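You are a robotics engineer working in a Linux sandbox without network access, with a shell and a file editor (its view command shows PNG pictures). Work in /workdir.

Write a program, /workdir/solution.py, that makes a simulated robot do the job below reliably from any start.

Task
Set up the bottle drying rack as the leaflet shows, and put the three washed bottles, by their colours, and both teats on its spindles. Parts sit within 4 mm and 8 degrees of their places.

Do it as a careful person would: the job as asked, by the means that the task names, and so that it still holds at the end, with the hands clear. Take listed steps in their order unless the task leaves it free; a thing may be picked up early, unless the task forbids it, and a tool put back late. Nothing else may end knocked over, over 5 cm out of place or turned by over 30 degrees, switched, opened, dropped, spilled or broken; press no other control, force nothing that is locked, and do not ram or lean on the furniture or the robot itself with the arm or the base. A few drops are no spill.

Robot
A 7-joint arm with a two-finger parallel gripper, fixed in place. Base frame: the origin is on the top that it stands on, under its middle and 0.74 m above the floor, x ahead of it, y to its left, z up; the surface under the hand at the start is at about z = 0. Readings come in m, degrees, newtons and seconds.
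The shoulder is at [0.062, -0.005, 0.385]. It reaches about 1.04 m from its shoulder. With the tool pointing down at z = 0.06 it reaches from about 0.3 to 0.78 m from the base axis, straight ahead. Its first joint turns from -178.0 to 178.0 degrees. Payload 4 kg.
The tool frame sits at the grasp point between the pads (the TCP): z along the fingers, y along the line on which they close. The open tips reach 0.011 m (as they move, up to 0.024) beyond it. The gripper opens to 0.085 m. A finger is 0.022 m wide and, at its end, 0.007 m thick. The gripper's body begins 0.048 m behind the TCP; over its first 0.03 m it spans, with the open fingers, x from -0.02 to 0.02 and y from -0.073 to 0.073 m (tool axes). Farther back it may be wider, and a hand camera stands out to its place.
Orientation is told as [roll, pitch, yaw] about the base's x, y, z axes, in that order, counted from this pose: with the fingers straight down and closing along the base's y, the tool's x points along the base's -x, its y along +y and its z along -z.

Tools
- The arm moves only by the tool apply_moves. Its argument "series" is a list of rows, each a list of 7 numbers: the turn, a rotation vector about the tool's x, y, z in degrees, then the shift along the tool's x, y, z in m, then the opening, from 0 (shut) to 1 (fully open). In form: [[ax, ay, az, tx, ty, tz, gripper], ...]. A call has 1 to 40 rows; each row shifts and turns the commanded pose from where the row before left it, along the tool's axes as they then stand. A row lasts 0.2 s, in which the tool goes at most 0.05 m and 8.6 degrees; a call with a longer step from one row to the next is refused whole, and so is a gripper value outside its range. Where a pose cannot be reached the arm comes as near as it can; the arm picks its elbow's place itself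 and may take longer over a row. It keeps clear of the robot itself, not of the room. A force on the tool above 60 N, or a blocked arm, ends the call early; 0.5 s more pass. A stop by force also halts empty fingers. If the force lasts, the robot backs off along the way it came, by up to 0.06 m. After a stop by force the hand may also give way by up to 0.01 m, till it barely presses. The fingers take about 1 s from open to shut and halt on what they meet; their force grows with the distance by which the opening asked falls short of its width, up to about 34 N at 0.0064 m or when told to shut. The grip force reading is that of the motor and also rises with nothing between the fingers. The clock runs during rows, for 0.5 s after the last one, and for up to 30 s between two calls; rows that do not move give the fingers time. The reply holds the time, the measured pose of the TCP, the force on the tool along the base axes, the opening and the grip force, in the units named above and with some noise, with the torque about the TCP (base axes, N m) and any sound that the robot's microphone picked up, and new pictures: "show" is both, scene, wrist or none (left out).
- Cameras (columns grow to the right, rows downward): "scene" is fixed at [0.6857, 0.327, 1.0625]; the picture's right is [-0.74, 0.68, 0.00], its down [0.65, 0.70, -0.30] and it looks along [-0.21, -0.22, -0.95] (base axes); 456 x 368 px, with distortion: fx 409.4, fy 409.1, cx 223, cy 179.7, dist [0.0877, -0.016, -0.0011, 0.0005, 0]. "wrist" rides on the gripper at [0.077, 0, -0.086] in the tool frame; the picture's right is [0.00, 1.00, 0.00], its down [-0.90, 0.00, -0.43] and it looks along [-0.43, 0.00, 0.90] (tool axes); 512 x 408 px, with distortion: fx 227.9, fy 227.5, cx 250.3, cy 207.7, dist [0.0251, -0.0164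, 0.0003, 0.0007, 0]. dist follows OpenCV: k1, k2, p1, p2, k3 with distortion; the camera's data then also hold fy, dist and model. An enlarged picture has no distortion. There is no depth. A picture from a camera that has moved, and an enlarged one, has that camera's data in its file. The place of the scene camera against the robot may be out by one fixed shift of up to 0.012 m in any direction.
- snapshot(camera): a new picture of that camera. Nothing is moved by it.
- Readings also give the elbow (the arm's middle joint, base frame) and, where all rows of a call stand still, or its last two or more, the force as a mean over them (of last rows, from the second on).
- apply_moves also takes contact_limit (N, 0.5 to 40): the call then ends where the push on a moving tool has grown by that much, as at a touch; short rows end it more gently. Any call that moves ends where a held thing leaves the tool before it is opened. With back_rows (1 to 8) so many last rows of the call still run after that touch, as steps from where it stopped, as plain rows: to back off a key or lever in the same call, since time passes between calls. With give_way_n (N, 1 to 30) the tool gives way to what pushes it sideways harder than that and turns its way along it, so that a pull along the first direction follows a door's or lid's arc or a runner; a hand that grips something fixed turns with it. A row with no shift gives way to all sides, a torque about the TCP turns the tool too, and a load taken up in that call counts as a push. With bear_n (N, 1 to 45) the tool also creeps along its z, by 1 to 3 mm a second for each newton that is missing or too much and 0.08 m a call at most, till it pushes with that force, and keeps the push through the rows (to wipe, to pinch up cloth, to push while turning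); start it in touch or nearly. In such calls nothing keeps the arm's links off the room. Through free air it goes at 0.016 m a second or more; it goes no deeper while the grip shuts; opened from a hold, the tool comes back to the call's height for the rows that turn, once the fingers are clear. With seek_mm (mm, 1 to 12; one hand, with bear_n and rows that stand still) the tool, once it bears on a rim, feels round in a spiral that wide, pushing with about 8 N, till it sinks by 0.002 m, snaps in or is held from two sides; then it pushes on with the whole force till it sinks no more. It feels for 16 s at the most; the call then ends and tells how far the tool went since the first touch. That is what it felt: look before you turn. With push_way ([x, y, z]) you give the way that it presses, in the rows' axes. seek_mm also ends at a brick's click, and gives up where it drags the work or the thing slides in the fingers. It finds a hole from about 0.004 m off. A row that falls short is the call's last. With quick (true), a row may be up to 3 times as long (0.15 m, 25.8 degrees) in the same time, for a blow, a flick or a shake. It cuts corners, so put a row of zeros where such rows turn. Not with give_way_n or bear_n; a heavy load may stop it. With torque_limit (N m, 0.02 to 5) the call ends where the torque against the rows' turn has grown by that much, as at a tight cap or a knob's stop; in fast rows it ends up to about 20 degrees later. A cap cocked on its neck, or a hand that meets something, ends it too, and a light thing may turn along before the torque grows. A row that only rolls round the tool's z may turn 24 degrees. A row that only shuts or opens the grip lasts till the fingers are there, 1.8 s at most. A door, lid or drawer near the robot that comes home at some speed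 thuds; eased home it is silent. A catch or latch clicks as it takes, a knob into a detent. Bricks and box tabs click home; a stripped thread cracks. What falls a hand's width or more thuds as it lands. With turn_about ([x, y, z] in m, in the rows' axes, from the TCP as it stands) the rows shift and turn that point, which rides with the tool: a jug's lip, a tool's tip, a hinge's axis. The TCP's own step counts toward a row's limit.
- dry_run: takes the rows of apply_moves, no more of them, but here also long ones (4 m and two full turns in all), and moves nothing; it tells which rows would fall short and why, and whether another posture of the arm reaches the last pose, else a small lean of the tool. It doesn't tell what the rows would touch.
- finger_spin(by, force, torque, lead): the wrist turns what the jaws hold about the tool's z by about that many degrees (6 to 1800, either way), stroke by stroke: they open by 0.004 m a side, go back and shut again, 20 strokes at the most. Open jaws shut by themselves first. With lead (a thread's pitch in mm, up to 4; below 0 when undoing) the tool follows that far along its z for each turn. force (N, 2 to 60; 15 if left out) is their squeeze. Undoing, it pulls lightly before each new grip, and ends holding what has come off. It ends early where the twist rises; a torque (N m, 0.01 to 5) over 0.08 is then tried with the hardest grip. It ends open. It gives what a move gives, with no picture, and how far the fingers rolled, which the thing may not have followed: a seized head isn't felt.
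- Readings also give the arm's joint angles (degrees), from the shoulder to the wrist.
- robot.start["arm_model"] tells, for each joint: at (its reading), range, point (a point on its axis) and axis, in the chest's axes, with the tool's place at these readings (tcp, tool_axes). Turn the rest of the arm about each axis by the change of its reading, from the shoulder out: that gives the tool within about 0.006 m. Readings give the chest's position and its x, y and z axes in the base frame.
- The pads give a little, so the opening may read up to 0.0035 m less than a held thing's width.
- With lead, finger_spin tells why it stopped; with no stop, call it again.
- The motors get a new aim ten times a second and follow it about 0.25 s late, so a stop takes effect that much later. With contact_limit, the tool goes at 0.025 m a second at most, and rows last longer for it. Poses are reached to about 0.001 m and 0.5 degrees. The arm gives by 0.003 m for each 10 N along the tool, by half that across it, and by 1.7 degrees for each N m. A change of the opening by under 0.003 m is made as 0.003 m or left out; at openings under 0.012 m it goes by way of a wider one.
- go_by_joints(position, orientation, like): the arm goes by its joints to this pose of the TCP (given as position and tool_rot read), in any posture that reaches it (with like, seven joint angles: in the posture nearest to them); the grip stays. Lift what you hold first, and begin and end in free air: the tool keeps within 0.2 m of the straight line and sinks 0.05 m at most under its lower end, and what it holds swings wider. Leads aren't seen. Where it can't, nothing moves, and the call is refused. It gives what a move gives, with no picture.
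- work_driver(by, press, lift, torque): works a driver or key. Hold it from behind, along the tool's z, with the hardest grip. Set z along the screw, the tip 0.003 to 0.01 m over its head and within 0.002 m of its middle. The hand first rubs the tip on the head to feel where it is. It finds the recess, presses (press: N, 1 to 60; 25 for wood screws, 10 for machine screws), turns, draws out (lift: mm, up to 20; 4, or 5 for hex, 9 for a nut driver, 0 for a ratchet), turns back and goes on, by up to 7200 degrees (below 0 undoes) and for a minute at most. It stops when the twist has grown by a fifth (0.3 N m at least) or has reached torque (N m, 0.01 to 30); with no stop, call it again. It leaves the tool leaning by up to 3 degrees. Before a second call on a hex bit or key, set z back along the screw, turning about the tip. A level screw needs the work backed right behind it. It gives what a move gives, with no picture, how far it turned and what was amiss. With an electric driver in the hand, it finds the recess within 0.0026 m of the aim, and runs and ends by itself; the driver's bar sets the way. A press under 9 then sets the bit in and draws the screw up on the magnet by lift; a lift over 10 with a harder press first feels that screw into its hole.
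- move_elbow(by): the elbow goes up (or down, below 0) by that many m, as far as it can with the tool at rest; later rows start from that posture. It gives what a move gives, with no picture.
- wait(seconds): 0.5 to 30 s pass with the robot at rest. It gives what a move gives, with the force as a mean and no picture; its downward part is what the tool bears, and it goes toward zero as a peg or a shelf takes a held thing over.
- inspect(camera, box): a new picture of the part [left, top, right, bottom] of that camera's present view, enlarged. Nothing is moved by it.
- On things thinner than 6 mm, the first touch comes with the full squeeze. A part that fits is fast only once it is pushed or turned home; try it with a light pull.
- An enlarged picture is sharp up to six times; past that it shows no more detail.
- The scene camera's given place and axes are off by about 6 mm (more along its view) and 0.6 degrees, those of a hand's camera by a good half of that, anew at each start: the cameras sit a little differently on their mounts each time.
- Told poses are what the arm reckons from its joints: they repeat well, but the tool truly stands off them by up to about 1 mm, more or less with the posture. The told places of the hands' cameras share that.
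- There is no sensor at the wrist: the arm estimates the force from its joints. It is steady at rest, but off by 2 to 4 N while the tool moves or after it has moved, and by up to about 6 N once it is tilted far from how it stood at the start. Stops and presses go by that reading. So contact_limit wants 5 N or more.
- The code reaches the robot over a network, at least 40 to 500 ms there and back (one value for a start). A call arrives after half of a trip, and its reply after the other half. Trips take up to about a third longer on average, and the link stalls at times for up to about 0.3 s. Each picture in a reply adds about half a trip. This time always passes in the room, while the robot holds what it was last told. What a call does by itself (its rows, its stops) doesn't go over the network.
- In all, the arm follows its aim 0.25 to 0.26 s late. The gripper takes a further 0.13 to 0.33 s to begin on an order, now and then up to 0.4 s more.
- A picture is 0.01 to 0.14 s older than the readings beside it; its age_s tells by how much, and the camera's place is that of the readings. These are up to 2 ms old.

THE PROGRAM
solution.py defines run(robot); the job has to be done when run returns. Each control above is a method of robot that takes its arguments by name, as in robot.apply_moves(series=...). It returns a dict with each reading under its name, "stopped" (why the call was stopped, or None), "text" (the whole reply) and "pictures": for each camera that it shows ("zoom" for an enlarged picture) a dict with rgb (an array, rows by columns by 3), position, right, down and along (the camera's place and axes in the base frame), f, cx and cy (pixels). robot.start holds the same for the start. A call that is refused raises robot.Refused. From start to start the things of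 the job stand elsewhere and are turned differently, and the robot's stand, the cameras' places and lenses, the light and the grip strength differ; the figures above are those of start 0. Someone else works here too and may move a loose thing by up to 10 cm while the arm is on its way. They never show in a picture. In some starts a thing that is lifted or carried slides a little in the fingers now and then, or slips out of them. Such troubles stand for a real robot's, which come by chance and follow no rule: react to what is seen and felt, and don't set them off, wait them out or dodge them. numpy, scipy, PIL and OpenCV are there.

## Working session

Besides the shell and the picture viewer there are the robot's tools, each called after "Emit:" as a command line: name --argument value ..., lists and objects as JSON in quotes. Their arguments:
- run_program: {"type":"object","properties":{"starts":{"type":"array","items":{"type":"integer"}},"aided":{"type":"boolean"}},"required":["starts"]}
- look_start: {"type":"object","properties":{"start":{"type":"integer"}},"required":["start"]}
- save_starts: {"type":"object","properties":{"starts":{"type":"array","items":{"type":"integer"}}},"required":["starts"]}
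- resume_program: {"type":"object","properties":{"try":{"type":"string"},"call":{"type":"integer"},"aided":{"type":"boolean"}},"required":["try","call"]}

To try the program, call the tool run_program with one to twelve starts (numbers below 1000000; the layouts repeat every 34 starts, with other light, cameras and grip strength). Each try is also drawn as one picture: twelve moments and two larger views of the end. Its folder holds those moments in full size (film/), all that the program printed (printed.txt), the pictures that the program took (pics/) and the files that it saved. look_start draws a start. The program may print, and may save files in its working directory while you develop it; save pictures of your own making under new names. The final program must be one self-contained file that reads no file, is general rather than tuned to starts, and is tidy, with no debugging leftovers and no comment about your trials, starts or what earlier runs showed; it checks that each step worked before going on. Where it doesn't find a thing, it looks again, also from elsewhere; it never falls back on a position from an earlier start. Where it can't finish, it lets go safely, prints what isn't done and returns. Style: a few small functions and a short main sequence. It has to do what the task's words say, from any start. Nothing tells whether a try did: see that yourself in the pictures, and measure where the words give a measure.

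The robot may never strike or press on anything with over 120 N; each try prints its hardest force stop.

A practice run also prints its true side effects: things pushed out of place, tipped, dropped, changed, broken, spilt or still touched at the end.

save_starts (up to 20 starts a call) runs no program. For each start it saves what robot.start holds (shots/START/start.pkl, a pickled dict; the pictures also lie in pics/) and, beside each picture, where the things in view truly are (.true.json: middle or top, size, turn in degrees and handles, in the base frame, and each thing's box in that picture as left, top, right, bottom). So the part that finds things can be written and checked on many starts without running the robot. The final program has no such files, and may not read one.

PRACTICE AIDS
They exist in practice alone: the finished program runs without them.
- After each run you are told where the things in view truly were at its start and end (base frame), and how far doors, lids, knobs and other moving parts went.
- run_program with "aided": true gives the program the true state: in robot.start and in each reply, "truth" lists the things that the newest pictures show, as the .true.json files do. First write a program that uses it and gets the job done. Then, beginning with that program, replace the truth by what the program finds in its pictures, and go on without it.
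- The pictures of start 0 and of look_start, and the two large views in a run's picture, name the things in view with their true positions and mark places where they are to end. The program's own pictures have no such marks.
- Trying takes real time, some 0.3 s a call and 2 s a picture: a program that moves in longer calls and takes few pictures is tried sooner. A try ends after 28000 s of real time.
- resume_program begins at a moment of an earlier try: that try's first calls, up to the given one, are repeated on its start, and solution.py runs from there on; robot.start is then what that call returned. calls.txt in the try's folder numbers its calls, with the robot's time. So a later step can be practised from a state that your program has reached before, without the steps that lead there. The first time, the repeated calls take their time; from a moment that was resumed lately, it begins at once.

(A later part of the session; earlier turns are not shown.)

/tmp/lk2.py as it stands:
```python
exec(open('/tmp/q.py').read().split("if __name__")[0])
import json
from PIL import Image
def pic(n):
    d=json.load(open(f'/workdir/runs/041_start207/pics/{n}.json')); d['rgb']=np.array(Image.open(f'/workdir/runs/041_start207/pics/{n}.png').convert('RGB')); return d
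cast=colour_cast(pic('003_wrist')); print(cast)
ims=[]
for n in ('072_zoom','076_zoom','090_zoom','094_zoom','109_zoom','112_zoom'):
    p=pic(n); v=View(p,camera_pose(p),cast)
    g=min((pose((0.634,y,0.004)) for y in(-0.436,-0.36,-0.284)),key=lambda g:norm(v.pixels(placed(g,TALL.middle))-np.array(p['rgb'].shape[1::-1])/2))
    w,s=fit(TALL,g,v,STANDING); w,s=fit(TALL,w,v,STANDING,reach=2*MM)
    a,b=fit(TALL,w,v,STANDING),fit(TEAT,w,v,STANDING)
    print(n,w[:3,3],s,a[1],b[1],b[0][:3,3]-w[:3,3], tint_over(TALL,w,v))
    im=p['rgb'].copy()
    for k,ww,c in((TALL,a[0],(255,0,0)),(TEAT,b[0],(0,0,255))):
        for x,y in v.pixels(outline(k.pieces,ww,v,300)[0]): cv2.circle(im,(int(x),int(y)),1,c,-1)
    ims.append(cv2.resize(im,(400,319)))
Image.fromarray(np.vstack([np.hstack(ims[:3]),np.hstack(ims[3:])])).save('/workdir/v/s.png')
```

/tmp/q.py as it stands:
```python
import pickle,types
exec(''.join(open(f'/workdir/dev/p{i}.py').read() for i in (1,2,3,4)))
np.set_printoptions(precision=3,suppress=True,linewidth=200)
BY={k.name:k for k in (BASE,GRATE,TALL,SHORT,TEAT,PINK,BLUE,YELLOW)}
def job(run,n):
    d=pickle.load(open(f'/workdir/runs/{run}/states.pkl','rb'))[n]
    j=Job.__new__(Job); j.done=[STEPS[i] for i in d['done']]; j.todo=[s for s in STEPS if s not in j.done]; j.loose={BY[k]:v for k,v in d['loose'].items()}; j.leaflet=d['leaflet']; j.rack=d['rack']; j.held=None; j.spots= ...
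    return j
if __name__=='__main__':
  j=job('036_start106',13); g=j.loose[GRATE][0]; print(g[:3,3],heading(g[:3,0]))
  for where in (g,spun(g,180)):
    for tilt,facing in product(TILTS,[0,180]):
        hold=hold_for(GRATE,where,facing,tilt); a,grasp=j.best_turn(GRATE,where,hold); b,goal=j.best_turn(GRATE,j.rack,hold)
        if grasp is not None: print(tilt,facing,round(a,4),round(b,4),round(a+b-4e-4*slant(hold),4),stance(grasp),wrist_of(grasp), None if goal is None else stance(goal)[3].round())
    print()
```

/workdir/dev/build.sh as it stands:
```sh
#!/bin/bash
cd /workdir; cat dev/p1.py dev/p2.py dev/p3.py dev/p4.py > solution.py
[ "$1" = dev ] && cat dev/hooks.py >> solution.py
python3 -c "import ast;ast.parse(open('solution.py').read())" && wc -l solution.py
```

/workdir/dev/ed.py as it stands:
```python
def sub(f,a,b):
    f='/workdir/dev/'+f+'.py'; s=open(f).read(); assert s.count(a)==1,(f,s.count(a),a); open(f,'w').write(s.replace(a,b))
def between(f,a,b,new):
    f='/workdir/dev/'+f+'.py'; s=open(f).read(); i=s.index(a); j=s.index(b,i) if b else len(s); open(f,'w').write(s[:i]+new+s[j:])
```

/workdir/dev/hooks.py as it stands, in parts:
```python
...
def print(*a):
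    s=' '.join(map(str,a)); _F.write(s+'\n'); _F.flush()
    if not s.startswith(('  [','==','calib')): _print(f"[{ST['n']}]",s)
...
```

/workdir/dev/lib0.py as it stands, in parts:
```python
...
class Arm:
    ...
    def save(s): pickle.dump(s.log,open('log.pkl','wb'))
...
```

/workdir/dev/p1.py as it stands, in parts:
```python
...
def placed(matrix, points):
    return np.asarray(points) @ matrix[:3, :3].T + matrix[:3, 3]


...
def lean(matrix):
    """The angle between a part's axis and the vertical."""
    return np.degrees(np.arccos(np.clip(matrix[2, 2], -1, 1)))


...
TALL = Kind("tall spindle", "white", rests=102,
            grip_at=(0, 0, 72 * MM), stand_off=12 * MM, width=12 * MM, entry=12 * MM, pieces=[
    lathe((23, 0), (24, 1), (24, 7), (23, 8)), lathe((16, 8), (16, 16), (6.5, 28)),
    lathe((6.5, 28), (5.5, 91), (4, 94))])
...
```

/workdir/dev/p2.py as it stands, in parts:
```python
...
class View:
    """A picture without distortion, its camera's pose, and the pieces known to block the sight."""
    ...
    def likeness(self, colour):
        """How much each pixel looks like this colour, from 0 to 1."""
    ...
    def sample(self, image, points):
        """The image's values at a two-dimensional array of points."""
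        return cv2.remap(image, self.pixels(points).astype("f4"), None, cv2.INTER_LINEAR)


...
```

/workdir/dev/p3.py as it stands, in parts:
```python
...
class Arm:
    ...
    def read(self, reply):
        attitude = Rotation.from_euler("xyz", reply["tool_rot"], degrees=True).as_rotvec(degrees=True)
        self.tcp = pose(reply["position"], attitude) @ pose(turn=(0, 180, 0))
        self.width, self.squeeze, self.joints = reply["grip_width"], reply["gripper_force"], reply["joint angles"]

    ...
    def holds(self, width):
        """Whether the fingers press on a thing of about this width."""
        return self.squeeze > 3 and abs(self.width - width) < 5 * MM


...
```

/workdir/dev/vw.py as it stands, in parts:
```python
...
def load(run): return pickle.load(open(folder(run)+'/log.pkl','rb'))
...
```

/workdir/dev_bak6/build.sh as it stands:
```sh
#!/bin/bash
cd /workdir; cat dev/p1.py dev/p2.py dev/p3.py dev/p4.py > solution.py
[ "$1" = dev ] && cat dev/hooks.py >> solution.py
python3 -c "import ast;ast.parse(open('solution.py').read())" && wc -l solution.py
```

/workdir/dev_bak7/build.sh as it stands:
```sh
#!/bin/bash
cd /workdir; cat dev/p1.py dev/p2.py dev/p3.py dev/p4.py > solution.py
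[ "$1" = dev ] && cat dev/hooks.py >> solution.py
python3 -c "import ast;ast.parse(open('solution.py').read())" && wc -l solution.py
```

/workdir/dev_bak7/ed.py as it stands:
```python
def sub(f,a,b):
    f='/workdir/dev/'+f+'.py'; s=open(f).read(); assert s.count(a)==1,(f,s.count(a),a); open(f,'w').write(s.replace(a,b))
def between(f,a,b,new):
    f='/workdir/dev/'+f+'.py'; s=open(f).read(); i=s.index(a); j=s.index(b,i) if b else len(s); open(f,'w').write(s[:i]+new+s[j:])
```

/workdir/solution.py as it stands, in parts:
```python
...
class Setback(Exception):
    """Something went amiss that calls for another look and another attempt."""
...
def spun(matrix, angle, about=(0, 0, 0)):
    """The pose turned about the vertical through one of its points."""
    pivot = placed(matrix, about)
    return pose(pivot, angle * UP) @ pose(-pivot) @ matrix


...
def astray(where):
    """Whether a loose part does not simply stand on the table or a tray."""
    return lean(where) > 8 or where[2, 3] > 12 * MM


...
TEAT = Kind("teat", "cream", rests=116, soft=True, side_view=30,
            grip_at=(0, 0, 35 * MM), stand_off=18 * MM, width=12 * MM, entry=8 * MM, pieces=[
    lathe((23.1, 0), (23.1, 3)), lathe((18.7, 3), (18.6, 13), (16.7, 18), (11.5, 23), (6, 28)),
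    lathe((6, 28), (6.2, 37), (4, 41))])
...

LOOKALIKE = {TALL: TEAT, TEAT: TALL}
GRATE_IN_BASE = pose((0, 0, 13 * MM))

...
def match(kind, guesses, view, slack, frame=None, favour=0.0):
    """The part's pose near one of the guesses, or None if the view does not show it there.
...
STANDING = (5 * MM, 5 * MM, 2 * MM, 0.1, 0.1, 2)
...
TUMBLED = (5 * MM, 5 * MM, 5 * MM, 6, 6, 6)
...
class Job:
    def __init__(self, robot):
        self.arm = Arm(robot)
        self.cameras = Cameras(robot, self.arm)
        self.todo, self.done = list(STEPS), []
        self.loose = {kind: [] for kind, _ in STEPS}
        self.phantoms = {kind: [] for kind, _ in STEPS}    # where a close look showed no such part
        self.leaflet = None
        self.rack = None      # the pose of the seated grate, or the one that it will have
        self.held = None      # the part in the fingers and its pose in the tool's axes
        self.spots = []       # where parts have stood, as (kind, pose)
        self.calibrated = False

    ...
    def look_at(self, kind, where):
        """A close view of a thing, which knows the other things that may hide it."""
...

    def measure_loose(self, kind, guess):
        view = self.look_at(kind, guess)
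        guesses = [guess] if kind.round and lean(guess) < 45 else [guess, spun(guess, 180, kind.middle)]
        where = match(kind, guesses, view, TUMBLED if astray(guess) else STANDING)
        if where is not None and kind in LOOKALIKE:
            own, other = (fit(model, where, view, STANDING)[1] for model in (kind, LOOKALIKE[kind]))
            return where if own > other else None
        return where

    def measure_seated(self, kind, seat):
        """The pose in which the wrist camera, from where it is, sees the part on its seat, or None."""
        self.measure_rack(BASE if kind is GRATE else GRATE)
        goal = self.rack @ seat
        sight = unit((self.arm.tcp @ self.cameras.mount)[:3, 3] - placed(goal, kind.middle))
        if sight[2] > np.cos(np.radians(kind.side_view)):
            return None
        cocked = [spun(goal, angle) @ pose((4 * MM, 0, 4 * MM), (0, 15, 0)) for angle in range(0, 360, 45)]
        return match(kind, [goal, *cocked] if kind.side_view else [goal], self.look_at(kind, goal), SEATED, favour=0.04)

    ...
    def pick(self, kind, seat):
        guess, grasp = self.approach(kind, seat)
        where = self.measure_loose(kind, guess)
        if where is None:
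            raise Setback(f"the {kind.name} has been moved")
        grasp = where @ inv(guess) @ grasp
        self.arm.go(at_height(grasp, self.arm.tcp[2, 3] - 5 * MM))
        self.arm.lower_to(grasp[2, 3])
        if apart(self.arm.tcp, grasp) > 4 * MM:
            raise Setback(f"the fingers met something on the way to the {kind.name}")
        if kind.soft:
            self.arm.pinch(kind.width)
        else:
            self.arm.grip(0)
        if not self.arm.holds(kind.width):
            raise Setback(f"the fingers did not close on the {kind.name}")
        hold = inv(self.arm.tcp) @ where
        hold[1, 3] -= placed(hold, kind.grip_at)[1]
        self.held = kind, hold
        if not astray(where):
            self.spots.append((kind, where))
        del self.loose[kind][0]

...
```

View /workdir/v/s.png

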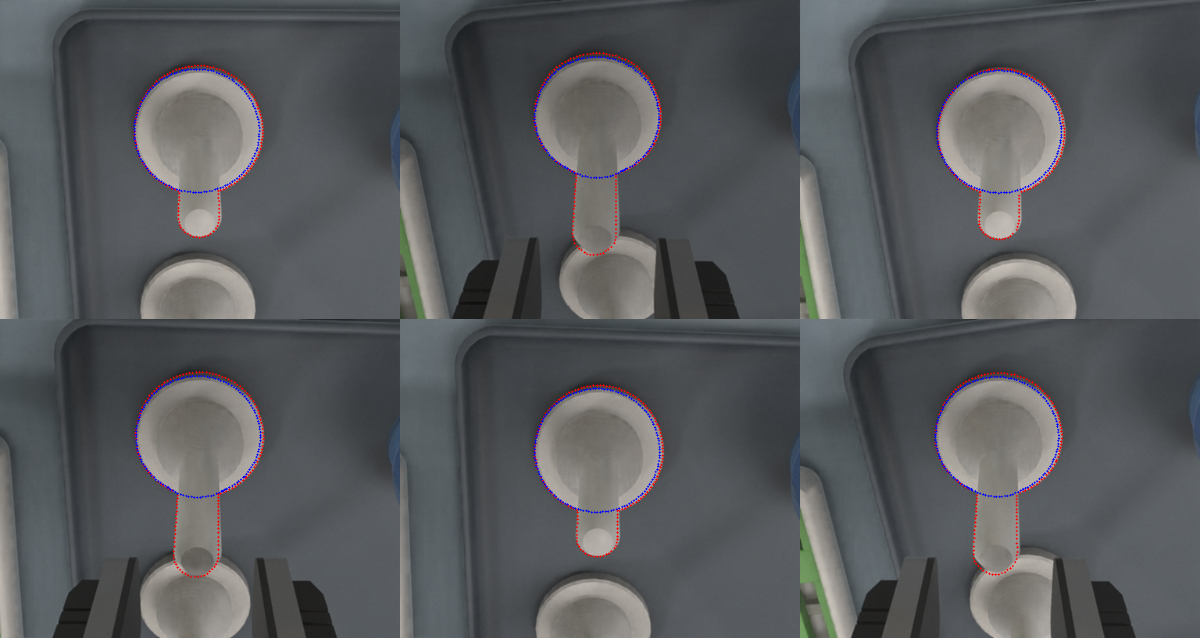

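```bash
cd /workdir; for d in "0.006,-0.006" "-0.009,0.003" "-0.015,0.012"; do sed "s/cast=colour_cast(pic('003_wrist'));/cast=colour_cast(pic('003_wrist'))+($d);/" /tmp/lk2.py > /tmp/lk3.py; python3 /tmp/lk3.py | cut -c1-100; done; grep -n "LOOKALIKE" -B3 -A3 runs/038_start106/solution.py | head -5; grep -n "teat\|Setback" runs/038_start106/dev.txt | cut -c1-140 | tail -32
```

```text
[ 0.038 -0.049]
072_zoom [ 0.632 -0.287  0.001] 0.8666667 0.88 0.06535833 [-0.001 -0.     0.   ] [-0.015  0.009]
076_zoom [ 0.631 -0.286  0.001] 0.7283542 0.70186335 0.08416222 [-0.001 -0.001  0.   ] [-0.015  0.00
090_zoom [ 0.631 -0.287 -0.001] 0.98675495 1.0 0.046265893 [-0.001  0.     0.   ] [-0.014  0.01 ]
094_zoom [ 0.632 -0.287  0.001] 0.6875 0.68125 0.08054076 [-0.001 -0.001  0.   ] [-0.015  0.007]
109_zoom [ 0.632 -0.286  0.001] 0.87333333 0.88 0.07247394 [-0.001 -0.001  0.   ] [-0.014  0.01 ]
112_zoom [ 0.631 -0.287  0.001] 0.73633945 0.75960946 0.06639761 [-0.001 -0.001  0.   ] [-0.015  0.0
[ 0.023 -0.04 ]
072_zoom [ 0.632 -0.286  0.001] 0.88666666 0.88666666 0.84078807 [-0.     0.002  0.011] [ 0.001 -0.0
076_zoom [ 0.631 -0.286  0.001] 0.82121176 0.8218874 0.88139945 [0.    0.002 0.009] [-0.    -0.002]
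090_zoom [ 0.631 -0.287 -0.001] 0.9735099 0.99333334 0.8257216 [0.    0.003 0.013] [0.001 0.001]
094_zoom [ 0.632 -0.287  0.001] 0.80124223 0.7826087 0.8367654 [-0.     0.002  0.009] [-0.    -0.002
109_zoom [ 0.632 -0.286  0.001] 0.88 0.88666666 0.8459855 [-0.     0.002  0.012] [0.001 0.001]
112_zoom [ 0.631 -0.286  0.001] 0.8352089 0.8311965 0.8470776 [0.    0.002 0.009] [ 0. -0.]
[ 0.017 -0.031]
072_zoom [ 0.632 -0.286  0.001] 0.8933333 0.8933333 0.90009946 [0.    0.002 0.012] [ 0.007 -0.01 ]
076_zoom [ 0.631 -0.286  0.002] 0.8396965 0.84067255 0.9109395 [0.    0.002 0.009] [ 0.006 -0.011]
090_zoom [ 0.631 -0.287  0.   ] 0.86754966 0.8741722 0.9031172 [0.    0.002 0.012] [ 0.007 -0.008]
094_zoom [ 0.632 -0.287  0.001] 0.8447205 0.8447205 0.89939046 [0.    0.002 0.009] [ 0.006 -0.011]
109_zoom [ 0.632 -0.286  0.001] 0.8933333 0.88666666 0.8995346 [-0.     0.002  0.012] [ 0.006 -0.008
112_zoom [ 0.631 -0.286  0.001] 0.8479916 0.83748025 0.9044371 [0.    0.002 0.009] [ 0.006 -0.009]
320:  [445] measure_loose teat          sup 0.97 moved [-0.8  0.5 -0.7] err [-0.5  0.9 -0.5] lean 0.0/0
321:Setback: the teat has been moved
338:== teat t=736.5 call 463
339:  [466] measure_loose teat          sup 1.00 moved [ 0.2 -0.   2.5] err [0.1 0.1 0. ] lean 0.0/0
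341:  [469] measure_loose teat          sup 0.98 moved [-0.8  0.7 -0.5] err [-0.7  0.9 -0.4] lean 0.0/0
342:Setback: the teat has been moved
359:== teat t=762.7 call 487
360:  [490] measure_loose teat          sup 1.00 moved [0.3 0.4 2.4] err [ 0.1  0.6 -0.1] lean 0.0/0
362:  [493] measure_loose teat          sup 1.00 moved [-0.9 -0.  -0.3] err [-0.8  0.5 -0.5] lean 0.0/0
363:Setback: the teat has been moved
380:== teat t=788.6 call 511
381:  [514] measure_loose teat          sup 1.00 moved [-0.  -0.3  0.2] err [0.1 0.2 0.1] lean 0.0/0
383:  [517] measure_loose teat          sup 0.97 moved [-0.7  0.5 -0.6] err [-0.6  0.7 -0.5] lean 0.0/0
384:Setback: the teat has been moved
401:== teat t=814.8 call 535
402:  [538] measure_loose teat          sup 1.00 moved [ 0.3 -0.1  2.7] err [0.1 0.6 0.2] lean 0.0/0
404:  [541] measure_loose teat          sup 1.00 moved [-0.6 -0.1 -0.8] err [-0.4  0.6 -0.6] lean 0.0/0
405:Setback: the teat has been moved
422:== teat t=840.9 call 559
423:  [562] measure_loose teat          sup 1.00 moved [-0.1 -0.4  2.6] err [0.4 0.4 0.1] lean 0.0/0
425:  [565] measure_loose teat          sup 0.99 moved [-1.1  0.5 -0.6] err [-0.7  0.9 -0.5] lean 0.0/0
426:Setback: the teat has been moved
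443:== teat t=867.4 call 583
444:  [586] measure_loose teat          sup 1.00 moved [-0.3 -0.2  0.1] err [0.1 0.2 0.2] lean 0.0/0
446:  [589] measure_loose teat          sup 0.98 moved [-0.8  0.8 -0.5] err [-0.7  1.  -0.3] lean 0.0/0
447:Setback: the teat has been moved
464:== teat t=893.0 call 607
465:  [610] measure_loose teat          sup 1.00 moved [0.1 0.3 2.7] err [0.  0.5 0.2] lean 0.0/0
467:  [613] measure_loose teat          sup 1.00 moved [-0.6  0.2 -0.6] err [-0.6  0.6 -0.4] lean 0.0/0
468:Setback: the teat has been moved
471:Not done: teat, teat
473:end t 914.9 press None done 9 jams pink5@171 pink5@173 teat9@244 teat8@246 teat8@252 teat7@254 teat7@261 teat7@263 teat6@271 teat6@273
```

```bash
cd /workdir; cat > /tmp/lk4.py <<'E'
exec(open('/tmp/q.py').read().split("if __name__")[0])
import glob,sys
from multiprocessing import Pool
def one(f):
    rows=[]
    for L in pickle.load(open(f,'rb')):
        if L['who']=='measure_loose' and L['kind'] in('teat','tall spindle') and L['sup']>0.5 and 'blocked' in L and lean(L['W'])<8:
            out=[]
            for d in ((0,0),(0.008,-0.01),(-0.008,0.01),(0.012,-0.03)):
                v=View(L['pic'],L['camera'],L['cast']+d)
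                axis=placed(L['W'],np.linspace((0,0,0.05),(0,0,0.088),12)[None])
                s=v.sample(v.likeness('white'),axis)[0]
                out.append([float(np.round(np.percentile(s,q),2)) for q in (25,)][0])
            rows.append((f.split('/')[-2],L['n'],L['kind'],out,bool(v.holds(axis).all()),round(float((placed(L['W'],TALL.middle)-v.eye)[2]),3)))
    return rows
with Pool(6) as p: rows=sum(p.map(one,sorted(glob.glob('/workdir/runs/03[0-9]_start*/log.pkl')+glob.glob('/workdir/runs/040_start*/log.pkl'))),[])
T=[r for r in rows if r[2]!='teat']; E=[r for r in rows if r[2]=='teat']
print(len(T),len(E),'not held',sum(not r[4] for r in T),sum(not r[4] for r in E))
for r in sorted(T,key=lambda r:min(r[3][:3]))[:10]: print(r)
for i in range(4): print('teat passes >0.2:',np.mean([r[3][i]>0.2 for r in E]).round(2),'near',np.mean([r[3][i]>0.2 for r in E if r[5]>-0.19]).round(2),'tall passes',np.mean([r[3][i]>0.2 for r in T]).round(3))
E
python3 /tmp/lk4.py
```

```text
388 253 not held 0 125
('031_start3', 270, 'tall spindle', [0.0, 0.0, 0.0, 0.0], True, -0.195)
('031_start3', 283, 'tall spindle', [0.0, 0.0, 0.0, 0.0], True, -0.196)
('031_start3', 296, 'tall spindle', [0.0, 0.0, 0.0, 0.0], True, -0.196)
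('031_start3', 309, 'tall spindle', [0.0, 0.0, 0.0, 0.0], True, -0.196)
('031_start3', 322, 'tall spindle', [0.0, 0.0, 0.0, 0.0], True, -0.196)
('031_start3', 335, 'tall spindle', [0.0, 0.0, 0.0, 0.0], True, -0.196)
('031_start3', 348, 'tall spindle', [0.0, 0.0, 0.0, 0.0], True, -0.196)
('031_start3', 361, 'tall spindle', [0.0, 0.0, 0.0, 0.0], True, -0.196)
('031_start3', 374, 'tall spindle', [0.0, 0.0, 0.0, 0.0], True, -0.196)
('031_start3', 387, 'tall spindle', [0.0, 0.0, 0.0, 0.0], True, -0.196)
teat passes >0.2: 0.01 near 0.0 tall passes 0.969
teat passes >0.2: 0.01 near 0.0 tall passes 0.964
teat passes >0.2: 0.05 near 0.0 tall passes 0.972
teat passes >0.2: 0.01 near 0.0 tall passes 0.948
```

```bash
cd /workdir; grep "\[270\]\|\[283\]" runs/031_start3/dev.txt | cut -c1-140; cat >> /tmp/lk4.py <<'E'
print('---')
for r in sorted([r for r in T if r[0]!='031_start3'],key=lambda r:min(r[3]))[:14]: print(r)
E
python3 /tmp/lk4.py | sed -n '/---/,$p'
```

```text
  [270] measure_loose tall spindle  sup 0.73 moved [ 0.5 -1.1  5. ] err [-12.2  -3.1   3.2] lean 1.9/18
  [283] measure_loose tall spindle  sup 0.57 moved [ 0.5  1.  -2. ] err [-11.7  -2.2   1.2] lean 1.9/18
---
('032_start22', 60, 'tall spindle', [0.5400000214576721, 0.2800000011920929, 0.800000011920929, 0.0], True, -0.171)
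('032_start22', 79, 'tall spindle', [0.3700000047683716, 0.10999999940395355, 0.6200000047683716, 0.0], True, -0.229)
('032_start22', 82, 'tall spindle', [0.3799999952316284, 0.12999999523162842, 0.6399999856948853, 0.0], True, -0.172)
('034_start21', 36, 'tall spindle', [0.07000000029802322, 0.0, 0.23000000417232513, 0.0], True, -0.237)
('036_start103', 62, 'tall spindle', [0.550000011920929, 0.30000001192092896, 0.800000011920929, 0.0], True, -0.173)
('036_start107', 64, 'tall spindle', [0.5699999928474426, 0.3199999928474426, 0.8299999833106995, 0.009999999776482582], True, -0.173)
('036_start103', 59, 'tall spindle', [0.6499999761581421, 0.4000000059604645, 0.8999999761581421, 0.019999999552965164], True, -0.229)
('032_start22', 57, 'tall spindle', [0.75, 0.49000000953674316, 0.9900000095367432, 0.10999999940395355], True, -0.233)
('036_start107', 61, 'tall spindle', [0.75, 0.49000000953674316, 0.9599999785423279, 0.12999999523162842], True, -0.229)
('036_start109', 36, 'tall spindle', [0.8299999833106995, 0.5799999833106995, 1.0, 0.20000000298023224], True, -0.223)
('039_start131', 86, 'tall spindle', [0.8500000238418579, 0.6000000238418579, 1.0, 0.23000000417232513], True, -0.167)
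('039_start131', 83, 'tall spindle', [0.8500000238418579, 0.6000000238418579, 1.0, 0.23999999463558197], True, -0.223)
('040_start109', 63, 'tall spindle', [0.8799999952316284, 0.6200000047683716, 1.0, 0.25999999046325684], True, -0.227)
('036_start109', 39, 'tall spindle', [0.8899999856948853, 0.6399999856948853, 1.0, 0.27000001072883606], True, -0.165)
```

```bash
cd /workdir; sed -i "s/s=v.sample(v.likeness('white'),axis)\[0\]/s=v.sample(np.maximum(v.likeness('white'),v.likeness('cream')),axis)[0]/; s/float(np.round(np.percentile(s,q),2))/round(float(np.percentile(s,q)),2)/" /tmp/lk4.py; python3 /tmp/lk4.py | sed -n '12,24p'
```

```text
teat passes >0.2: 0.01 near 0.0 tall passes 0.969
teat passes >0.2: 0.01 near 0.0 tall passes 0.964
teat passes >0.2: 0.06 near 0.0 tall passes 0.972
teat passes >0.2: 0.01 near 0.0 tall passes 0.946
---
('032_start22', 60, 'tall spindle', [0.54, 0.28, 0.8, 0.0], True, -0.171)
('032_start22', 79, 'tall spindle', [0.37, 0.11, 0.62, 0.0], True, -0.229)
('032_start22', 82, 'tall spindle', [0.38, 0.13, 0.64, 0.0], True, -0.172)
('034_start21', 36, 'tall spindle', [0.07, 0.0, 0.23, 0.0], True, -0.237)
('036_start103', 62, 'tall spindle', [0.55, 0.3, 0.8, 0.0], True, -0.173)
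('036_start107', 64, 'tall spindle', [0.57, 0.32, 0.83, 0.01], True, -0.173)
('036_start103', 59, 'tall spindle', [0.65, 0.4, 0.9, 0.02], True, -0.229)
('032_start22', 57, 'tall spindle', [0.75, 0.49, 0.99, 0.11], True, -0.233)
```

```bash
cd /workdir; cp solution.py sol_v041.py; python3 - <<'E'
import sys; sys.path.insert(0,'dev')
from ed import *
sub('p1','LOOKALIKE = {TALL: TEAT, TEAT: TALL}\n','')
between('p4','    def measure_loose(','    def measure_seated(','''    def measure_loose(self, kind, guess):
        guesses = [guess] if kind.round and lean(guess) < 45 else [guess, spun(guess, 180, kind.middle)]
        return match(kind, guesses, self.look_at(kind, guess), TUMBLED if astray(guess) else STANDING)

''')
sub('p4','''        if not self.arm.holds(kind.width):
            raise Setback(f"the fingers did not close''','''        if not self.arm.holds(kind.width):
            self.phantoms[kind].append(where)
            raise Setback(f"the fingers did not close''')
sub('p4','# where a close look showed no such part','# where a close look or a grasp found no such part')
sub('p4','raise Setback(f"the {kind.name} has been moved")','raise Setback(f"the {kind.name} is no longer seen where it was")')
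E
bash dev/build.sh dev; cat >> solution.py <<'E'
_search=search
def search(kind,view,*a,**k):
    r=_search(kind,view,*a,**k)
    return _search(TEAT,view)+r if kind is TALL and not a else r
E
```

```text
1265 solution.py
```

Emit:
run_program --starts '[205,207]' --aided true

```text
start 205: the program ran to its end; ended at 689 s after 378 calls; force stops 0; side effects: none; picture: runs/042_start205/film.png
truly, at the start (base frame, m): white drip base middle [0.41, -0.266, 0.013], turned 8.0 degrees; green rack grate middle [0.089, -0.31, 0.022], turned 90.0 degrees; tall white spindle middle [0.609, -0.389, 0.051], turned 0.0 degrees; tall white spindle middle [0.641, -0.311, 0.051], turned -53.0 degrees; tall white spindle middle [0.609, -0.237, 0.051], turned 0.0 degrees; short purple spindle middle [0.205, -0.396, 0.028], turned 0.0 degrees; short purple spindle middle [0.205, -0.342, 0.028], turned 0.0 degrees; washed pink bottle middle [0.78, -0.328, 0.054], turned 160.0 degrees; washed blue bottle middle [0.733, -0.233, 0.058], turned -139.0 degrees; washed yellow bottle middle [0.702, -0.389, 0.058], turned 0.0 degrees; washed silicone teat middle [0.205, -0.286, 0.025], turned 0.0 degrees; washed silicone teat middle [0.205, -0.226, 0.025], turned 0.0 degrees; grate tray middle [0.133, -0.31, 0.007], turned 0.0 degrees
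truly, at the end (base frame, m): white drip base middle [0.411, -0.269, 0.013], turned 7.0 degrees; green rack grate middle [0.411, -0.259, 0.031], turned 7.0 degrees; tall white spindle middle [0.335, -0.242, 0.068], turned 37.0 degrees; tall white spindle middle [0.408, -0.233, 0.068], turned 44.0 degrees; tall white spindle middle [0.482, -0.224, 0.068], turned 39.0 degrees; short purple spindle middle [0.354, -0.3, 0.045], turned -38.0 degrees; short purple spindle middle [0.477, -0.284, 0.045], turned 17.0 degrees; washed pink bottle middle [0.336, -0.243, 0.083], turned 155.0 degrees; washed blue bottle middle [0.409, -0.234, 0.083], turned -131.0 degrees; washed yellow bottle middle [0.482, -0.224, 0.083], turned 10.0 degrees; washed silicone teat middle [0.477, -0.283, 0.081], turned 25.0 degrees; washed silicone teat middle [0.353, -0.301, 0.081], turned 85.0 degrees; bottle rack leaflet middle [0.384, -0.021, 0.133], turned -3.0 degrees; washed bottle tray middle [0.657, -0.313, 0.007], turned 0.0 degrees; grate tray middle [0.137, -0.308, 0.007], turned 0.0 degrees
truly, parts that move: rack crank turns from 0 (shut) to 1080 (open) degrees: 0 at the start, 0 to 0 on the way, 0 at the end
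[42] Setback: the fingers did not close on the tall spindle
[60] Setback: the fingers did not close on the tall spindle
[278] t=529.2 STOP stopped in row 10: the held thing left the tool; the commanded pose is now the measured one [ 278.7 -301.3  211.9]
[278] Setback: stopped in row 10: the held thing left the tool; the commanded pose is now the measured one
[378] The rack is set up, with the bottles and teats on it.
[378] elbow minx 121 minz 501 side -154..148
[378] end t 688.0 press None done 11 jams tall12@108 tall12@130 teat7@314 teat9@340

start 207: the program ran to its end; ended at 571 s after 357 calls; force stops 0; side effects: none; picture: runs/042_start207/film.png
truly, at the start (base frame, m): white drip base middle [0.448, -0.356, 0.013], turned -2.0 degrees; green rack grate middle [0.139, -0.36, 0.022], turned 90.0 degrees; tall white spindle middle [0.634, -0.436, 0.051], turned 0.0 degrees; tall white spindle middle [0.634, -0.36, 0.051], turned 0.0 degrees; tall white spindle middle [0.634, -0.284, 0.051], turned 0.0 degrees; short purple spindle middle [0.255, -0.446, 0.028], turned 0.0 degrees; short purple spindle middle [0.255, -0.392, 0.028], turned 0.0 degrees; washed pink bottle middle [0.838, -0.4, 0.054], turned -11.0 degrees; washed blue bottle middle [0.727, -0.284, 0.058], turned 0.0 degrees; washed yellow bottle middle [0.727, -0.436, 0.058], turned 0.0 degrees; washed silicone teat middle [0.255, -0.336, 0.025], turned 0.0 degrees; washed silicone teat middle [0.255, -0.276, 0.025], turned 0.0 degrees; grate tray middle [0.183, -0.36, 0.007], turned 0.0 degrees
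truly, at the end (base frame, m): white drip base middle [0.446, -0.358, 0.013], turned -3.0 degrees; green rack grate middle [0.446, -0.349, 0.031], turned -3.0 degrees; tall white spindle middle [0.521, -0.327, 0.068], turned 44.0 degrees; tall white spindle middle [0.373, -0.318, 0.068], turned 118.0 degrees; tall white spindle middle [0.447, -0.322, 0.068], turned 43.0 degrees; short purple spindle middle [0.506, -0.386, 0.045], turned 11.0 degrees; washed pink bottle middle [0.372, -0.319, 0.083], turned 13.0 degrees; washed blue bottle middle [0.446, -0.324, 0.083], turned -3.0 degrees; washed yellow bottle middle [0.521, -0.328, 0.083], turned -5.0 degrees; washed silicone teat middle [0.381, -0.379, 0.081], turned -32.0 degrees; washed silicone teat middle [0.505, -0.385, 0.081], turned -20.0 degrees; washed bottle tray middle [0.682, -0.36, 0.007], turned 0.0 degrees; bottle rack leaflet middle [0.542, -0.072, 0.133], turned -2.0 degrees; grate tray middle [0.183, -0.36, 0.007], turned 0.0 degrees
[43] Setback: the fingers did not close on the tall spindle
[61] Setback: the fingers did not close on the tall spindle
[357] The rack is set up, with the bottles and teats on it.
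[357] elbow minx 24 minz 466 side -179..160
[357] end t 570.3 press None done 11 jams tall12@131 teat7@293
```

```bash
cd /workdir; tail -5 solution.py; ls runs | tail -4; awk '/== teat/{f=1} f' runs/042_start205/dev.txt | cut -c1-170 | grep -v "measure_rack\|measure_seated" | head -40; diff dev/p4.py dev_bak7/p4.py
```

```text
        pickle.dump(LOG,open('log.pkl','wb')); E=np.array(ST['elb']); np.save('elb.npy',E); print('elbow minx %.0f minz %.0f side %.0f..%.0f'%(E[:,1].min(),E[:,3].min(),E[:,4].min(),E[:,4].max())); pickle.dump(ST.get('states'),open('states.pkl','wb')); print('end t',ST['t'],'press',ST.get('press'),'done',len(ST['job'].done),'jams',*ST.get('jams',[]))
_search=search
def search(kind,view,*a,**k):
    r=_search(kind,view,*a,**k)
    return _search(TEAT,view)+r if kind is TALL and not a else r
041_start210
041_start211
042_start205
042_start207
== teat t=507.4 call 268
  [271] measure_loose teat          sup 1.00 moved [-0.6 -0.3  2.6] err [ 0.7 -0.2  0.1] lean 0.0/0
  [272] grip 25.7 0.0
  [274] measure_loose teat          sup 1.00 moved [ 0.2 -0.5  0.8] err [ 0.9 -0.8  0.9] lean 0.0/0
  [276] lower left -0.7 F [-0.8, 2.7, 0.8] stop False stance [-62.9 321.5  57.7   1.   -0.1  -0.2] j [-62.  45.   2. 131. -18.   4.  19.]
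  [277] grip 9.7 10.9
t=529.2 STOP stopped in row 10: the held thing left the tool; the commanded pose is now the measured one [ 278.7 -301.3  211.9]
  [278] t=529.2 ['heard: thud']
Setback: stopped in row 10: the held thing left the tool; the commanded pose is now the measured one
  [280] grip 19.9 0.0
  [281] grip 85.0 0.1
== teat t=537.2 call 295
  [299] measure_loose teat          sup 1.00 moved [-0.2  0.1  1.9] err [ 0.5 -0.5 -0.6] lean 0.0/0
  [300] grip 25.7 0.0
  [302] measure_loose teat          sup 1.00 moved [0.1 0.3 1.5] err [ 0.6 -0.2  0.9] lean 0.0/0
  [304] lower left -0.3 F [-0.4, 1.8, 0.5] stop False stance [-57.2 269.3  58.1 -79.7  -0.1   0. ] j [-68.  47. -14. 140. -61. -11. -18.]
  [305] grip 9.7 10.8
  [310] measure_held  teat          sup 0.86 moved [-0.4  0.2 -0.5] err [ 1.  -1.1  0.9] lean 0.3/0
  [313] settle 3 miss(tool) [ 0.1 -0.4  0.5]
  [314] lower left 9.8 F [-0.3, 0.5, -0.1] stop True stance [-45.6 422.4 120.4  -9.6  -0.   -0.2] j [-34.  41.  18. 112. -23.  30.  12.]
  [316] lower left 3.8 F [-2.4, 0.5, 1.0] stop True stance [-45.7 421.4 114.4  -9.7   0.3   0.2] j [-35.  42.  16. 112. -22.  30.  11.]
  [317] grip 26.1 0.0
  [320] grip 85.0 0.0
== teat t=599.3 call 324
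  [327] measure_loose teat          sup 0.85 moved [ 1.3 -1.8  8.9] err [ 4.8 -0.7  1.4] lean 0.0/14
  [328] grip 25.7 0.1
  [330] measure_loose teat          sup 0.72 moved [ 0.1 -0.   0.4] err [ 4.8 -0.7  1.8] lean 0.0/14
  [332] lower left 0.2 F [-1.4, 1.4, 0.8] stop False stance [-59.8 332.8  64.5  -0.1  -0.3   0.1] j [-56.  44.   6. 129. -26.   8.  26.]
  [333] grip 10.1 10.1
  [338] measure_held  teat          sup 0.91 moved [ 0.4  2.6 -0.2] err [ 0.6 -2.   1.6] lean 0.7/6
  [slide teat [-4.6 -0.4  1.8] tilt 6 fit err [ 0.6 -2.   1.6] lean 0.7/6 0.91
  [339] settle 1 miss(tool) [-0.1 -0.5 -0.4]
  [340] lower left 11.6 F [-1.1, 1.7, 0.3] stop True stance [-34.5 508.2 122.6 -48.1   0.1  -0.2] j [-20.  48.  25.  94. -27.  43. -26.]
  [342] lower left 3.3 F [-1.0, 0.9, 7.6] stop False stance [-34.6 507.2 114.3 -48.3   0.3  -0.3] j [-20.  49.  24.  95. -27.  42. -26.]
  [343] grip 26.1 0.0
  [346] grip 85.0 0.0
  [358] grip 85.0 0.1
The rack is set up, with the bottles and teats on it.
elbow minx 121 minz 501 side -154..148
end t 688.0 press None done 11 jams tall12@108 tall12@130 teat7@314 teat9@340
24c24
<         self.phantoms = {kind: [] for kind, _ in STEPS}    # where a close look or a grasp found no such part
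---
>         self.phantoms = {kind: [] for kind, _ in STEPS}    # where a close look showed no such part
207a208
>         view = self.look_at(kind, guess)
209c210,214
<         return match(kind, guesses, self.look_at(kind, guess), TUMBLED if astray(guess) else STANDING)
---
>         where = match(kind, guesses, view, TUMBLED if astray(guess) else STANDING)
>         if where is not None and kind in LOOKALIKE:
>             own, other = (fit(model, where, view, STANDING)[1] for model in (kind, LOOKALIKE[kind]))
>             return where if own > other else None
>         return where
329c334
<             raise Setback(f"the {kind.name} is no longer seen where it was")
---
>             raise Setback(f"the {kind.name} has been moved")
340d344
<             self.phantoms[kind].append(where)
```

View /workdir/runs/041_start205/film.png

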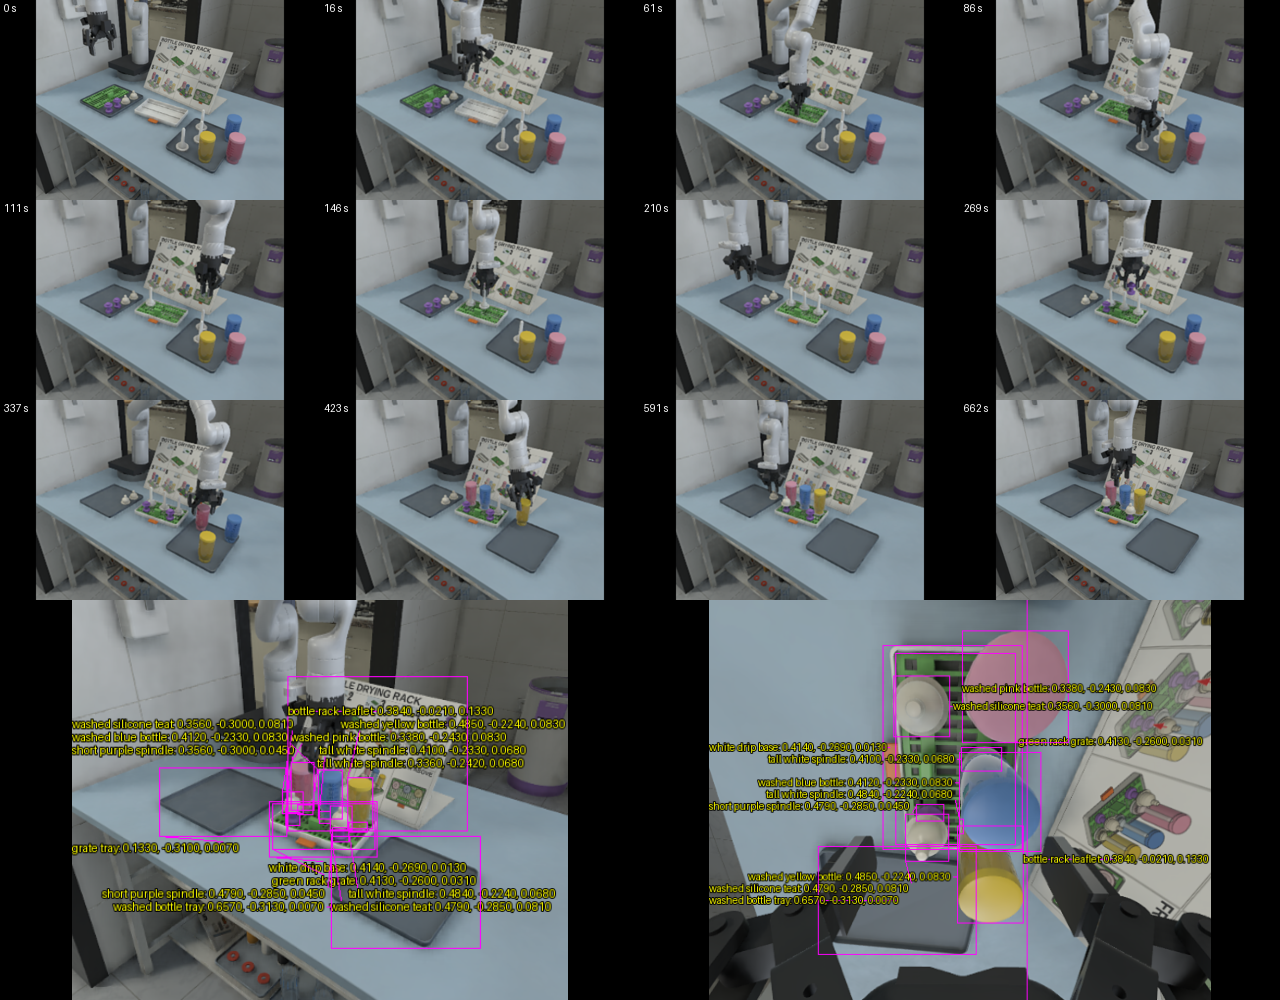

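```bash
cd /workdir; awk '$2>405 && $2<535{printf "%s:%s:%s ",$1,$2,substr($4,1,5)}' runs/041_start205/calls.txt; echo; python3 - <<'E'
import json,glob
fs=sorted(glob.glob('/workdir/runs/041_start205/pics/*_zoom.json'))
d=json.load(open(fs[0])); print(list(d))
for f in fs:
    d=json.load(open(f)); n=int(f.split('/')[-1][:3])
    if 235<n<330: print(n,[round(x,3) for x in d['position']],end=' | ')
E
```

```text
208:405.9:apply 209:406.1:snaps 210:406.6:inspe 211:407.9:apply 212:409.5:apply 213:409.7:inspe 214:411.2:apply 215:416.1:apply 216:418.2:apply 217:422.9:apply 218:426.9:apply 219:428.4:apply 220:429.9:apply 221:432.8:apply 222:433.1:snaps 223:433.5:inspe 224:435.2:apply 225:437.4:apply 226:437.6:inspe 227:439.1:apply 228:444.0:apply 229:446.1:apply 230:449.9:apply 231:450.1:inspe 232:451.6:apply 233:451.9:inspe 234:452.5:inspe 235:454.0:apply 236:454.9:apply 237:455.8:apply 238:456.8:apply 239:461.5:apply 240:462.4:apply 241:466.9:apply 242:468.6:apply 243:470.2:apply 244:471.9:apply 245:473.4:apply 246:474.8:apply 247:478.0:apply 248:478.2:inspe 249:478.6:inspe 250:479.0:inspe 251:479.6:inspe 252:480.2:inspe 253:480.7:inspe 254:481.3:inspe 255:481.7:inspe 256:482.4:inspe 257:482.8:inspe 258:483.4:inspe 259:483.8:inspe 260:484.5:inspe 261:488.3:apply 262:488.5:snaps 263:489.0:inspe 264:491.0:apply 265:492.7:apply 266:492.9:inspe 267:494.4:apply 268:499.3:apply 269:501.4:apply 270:505.3:apply 271:505.6:inspe 272:507.1:apply 273:507.3:inspe 274:507.9:inspe 275:509.4:apply 276:516.3:apply 277:517.6:apply 278:519.2:apply 279:519.4:inspe 280:520.0:inspe 281:524.2:apply 282:524.5:snaps 283:524.9:inspe 284:527.4:apply 285:529.8:apply 286:530.1:inspe 287:531.5:apply 
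['position', 'right', 'down', 'along', 'f', 'cx', 'cy', 'age_s']
244 [0.471, -0.253, 0.294] | 245 [0.471, -0.253, 0.293] | 248 [0.745, -0.416, 0.295] | 251 [0.744, -0.415, 0.252] | 262 [0.683, -0.269, 0.276] | 265 [0.679, -0.279, 0.232] | 271 [0.558, -0.255, 0.326] | 273 [0.557, -0.255, 0.312] | 274 [0.557, -0.254, 0.313] | 289 [0.492, -0.25, 0.268] | 290 [0.492, -0.25, 0.268] | 291 [0.492, -0.25, 0.268] | 292 [0.492, -0.25, 0.268] | 293 [0.492, -0.25, 0.268] | 294 [0.492, -0.25, 0.268] | 295 [0.492, -0.25, 0.268] | 296 [0.492, -0.25, 0.268] | 297 [0.492, -0.25, 0.268] | 298 [0.492, -0.25, 0.268] | 299 [0.492, -0.25, 0.268] | 300 [0.492, -0.25, 0.268] | 301 [0.492, -0.25, 0.268] | 304 [0.707, -0.356, 0.275] | 307 [0.708, -0.349, 0.232] | 313 [0.557, -0.257, 0.324] | 315 [0.556, -0.256, 0.311] | 316 [0.556, -0.256, 0.312] | 321 [0.559, -0.256, 0.283] | 322 [0.559, -0.256, 0.283] | 325 [0.25, -0.356, 0.276] | 329 [0.24, -0.358, 0.166] | 
```

```bash
cd /workdir; python3 - <<'E'
from PIL import Image, ImageDraw
s=Image.new('RGB',(1200,638))
for i,n in enumerate((265,273,274,307,315,316)):
    im=Image.open(f'/workdir/runs/041_start205/pics/{n:03d}_zoom.png').convert('RGB').resize((400,319)); ImageDraw.Draw(im).text((4,4),str(n),fill=(255,0,0)); s.paste(im,(400*(i%3),319*(i//3)))
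s.save('/workdir/v/s.png')
E
awk '/== yellow/{f=1} /== teat/{f=0} f' runs/042_start205/dev.txt | cut -c1-170
```

```text
== yellow bottle t=444.1 call 235
  [238] measure_loose yellow bottle sup 0.93 moved [ 1.4 -1.7  0.8] err [ 0.8 -1.2 -1.2] lean 0.0/0
  [239] grip 65.9 0.0
  [241] measure_loose yellow bottle sup 0.92 moved [-0.1  0.   0.1] err [ 0.7 -1.1 -1.1] lean 0.0/0
  [243] lower left 0.3 F [-1.2, 0.4, -0.4] stop False stance [-31.2 752.7  96.7  -3.6  -0.  -18.2] j [-27.  67.  10.  54. -12.  42.   2.]
  [244] grip 51.5 33.0
  [246] lower left 14.4 F [-1.5, 0.9, 0.8] stop True stance [-35.3 676.8  97.3  -0.    0.4 -18.2] j [-32.  58.   7.  77. -13.  28.  10.]
  [247] grip 65.9 0.0
  [251] measure_loose yellow bottle sup 0.84 moved [ 1.4 -2.2  1. ] err [ 0.8 -0.4 -1. ] lean 0.0/0
  [252] grip 65.9 0.1
  [254] measure_loose yellow bottle sup 0.81 moved [-0.2  0.2  0. ] err [ 0.6 -0.2 -1. ] lean 0.1/0
  [256] lower left -0.9 F [-1.1, 2.0, 0.3] stop False stance [-35.3 673.7  92.1   4.4  -0.3  -0.2] j [-33.  68.   6.  48.  -6.  64.   7.]
  [257] grip 51.9 33.3
  [259] measure_rack  drip base     sup 0.96 moved [-2.1  1.9 -0.3] err [ 1.  -0.2 -0.8] lean 0.2/0 yaw 0.1
  [261] measure_rack  grate         sup 0.85 moved [ 2.1 -1.9 -0. ] err [ 1.7 -1.3 -0. ] lean 0.2/0 yaw 0.2
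  [262] measure_held  yellow bottle sup 0.62 moved [-1.8  0.7  1.1] err [ 0.7 -0.6  0.2] lean 0.7/0
  [263] settle 1 miss(tool) [ 0.2 -0.1 -0.1]
  [264] lower left 3.1 F [1.2, 1.3, 1.2] stop True stance [-28.1 480.4 118.2   4.6   0.4  -0.8] j [-27.  44.   3. 100.  -4.  34.   9.]
  [267] measure_rack  grate         sup 0.86 moved [-0.  -0.1 -0.1] err [ 1.7 -1.4 -0.1] lean 0.2/0 yaw 0.2
  [268] measure_seated yellow bottle sup 0.85 moved [ 0.7  0.3 -0.8] err [ 1.3 -1.1 -0.5] lean 0.2/0
```

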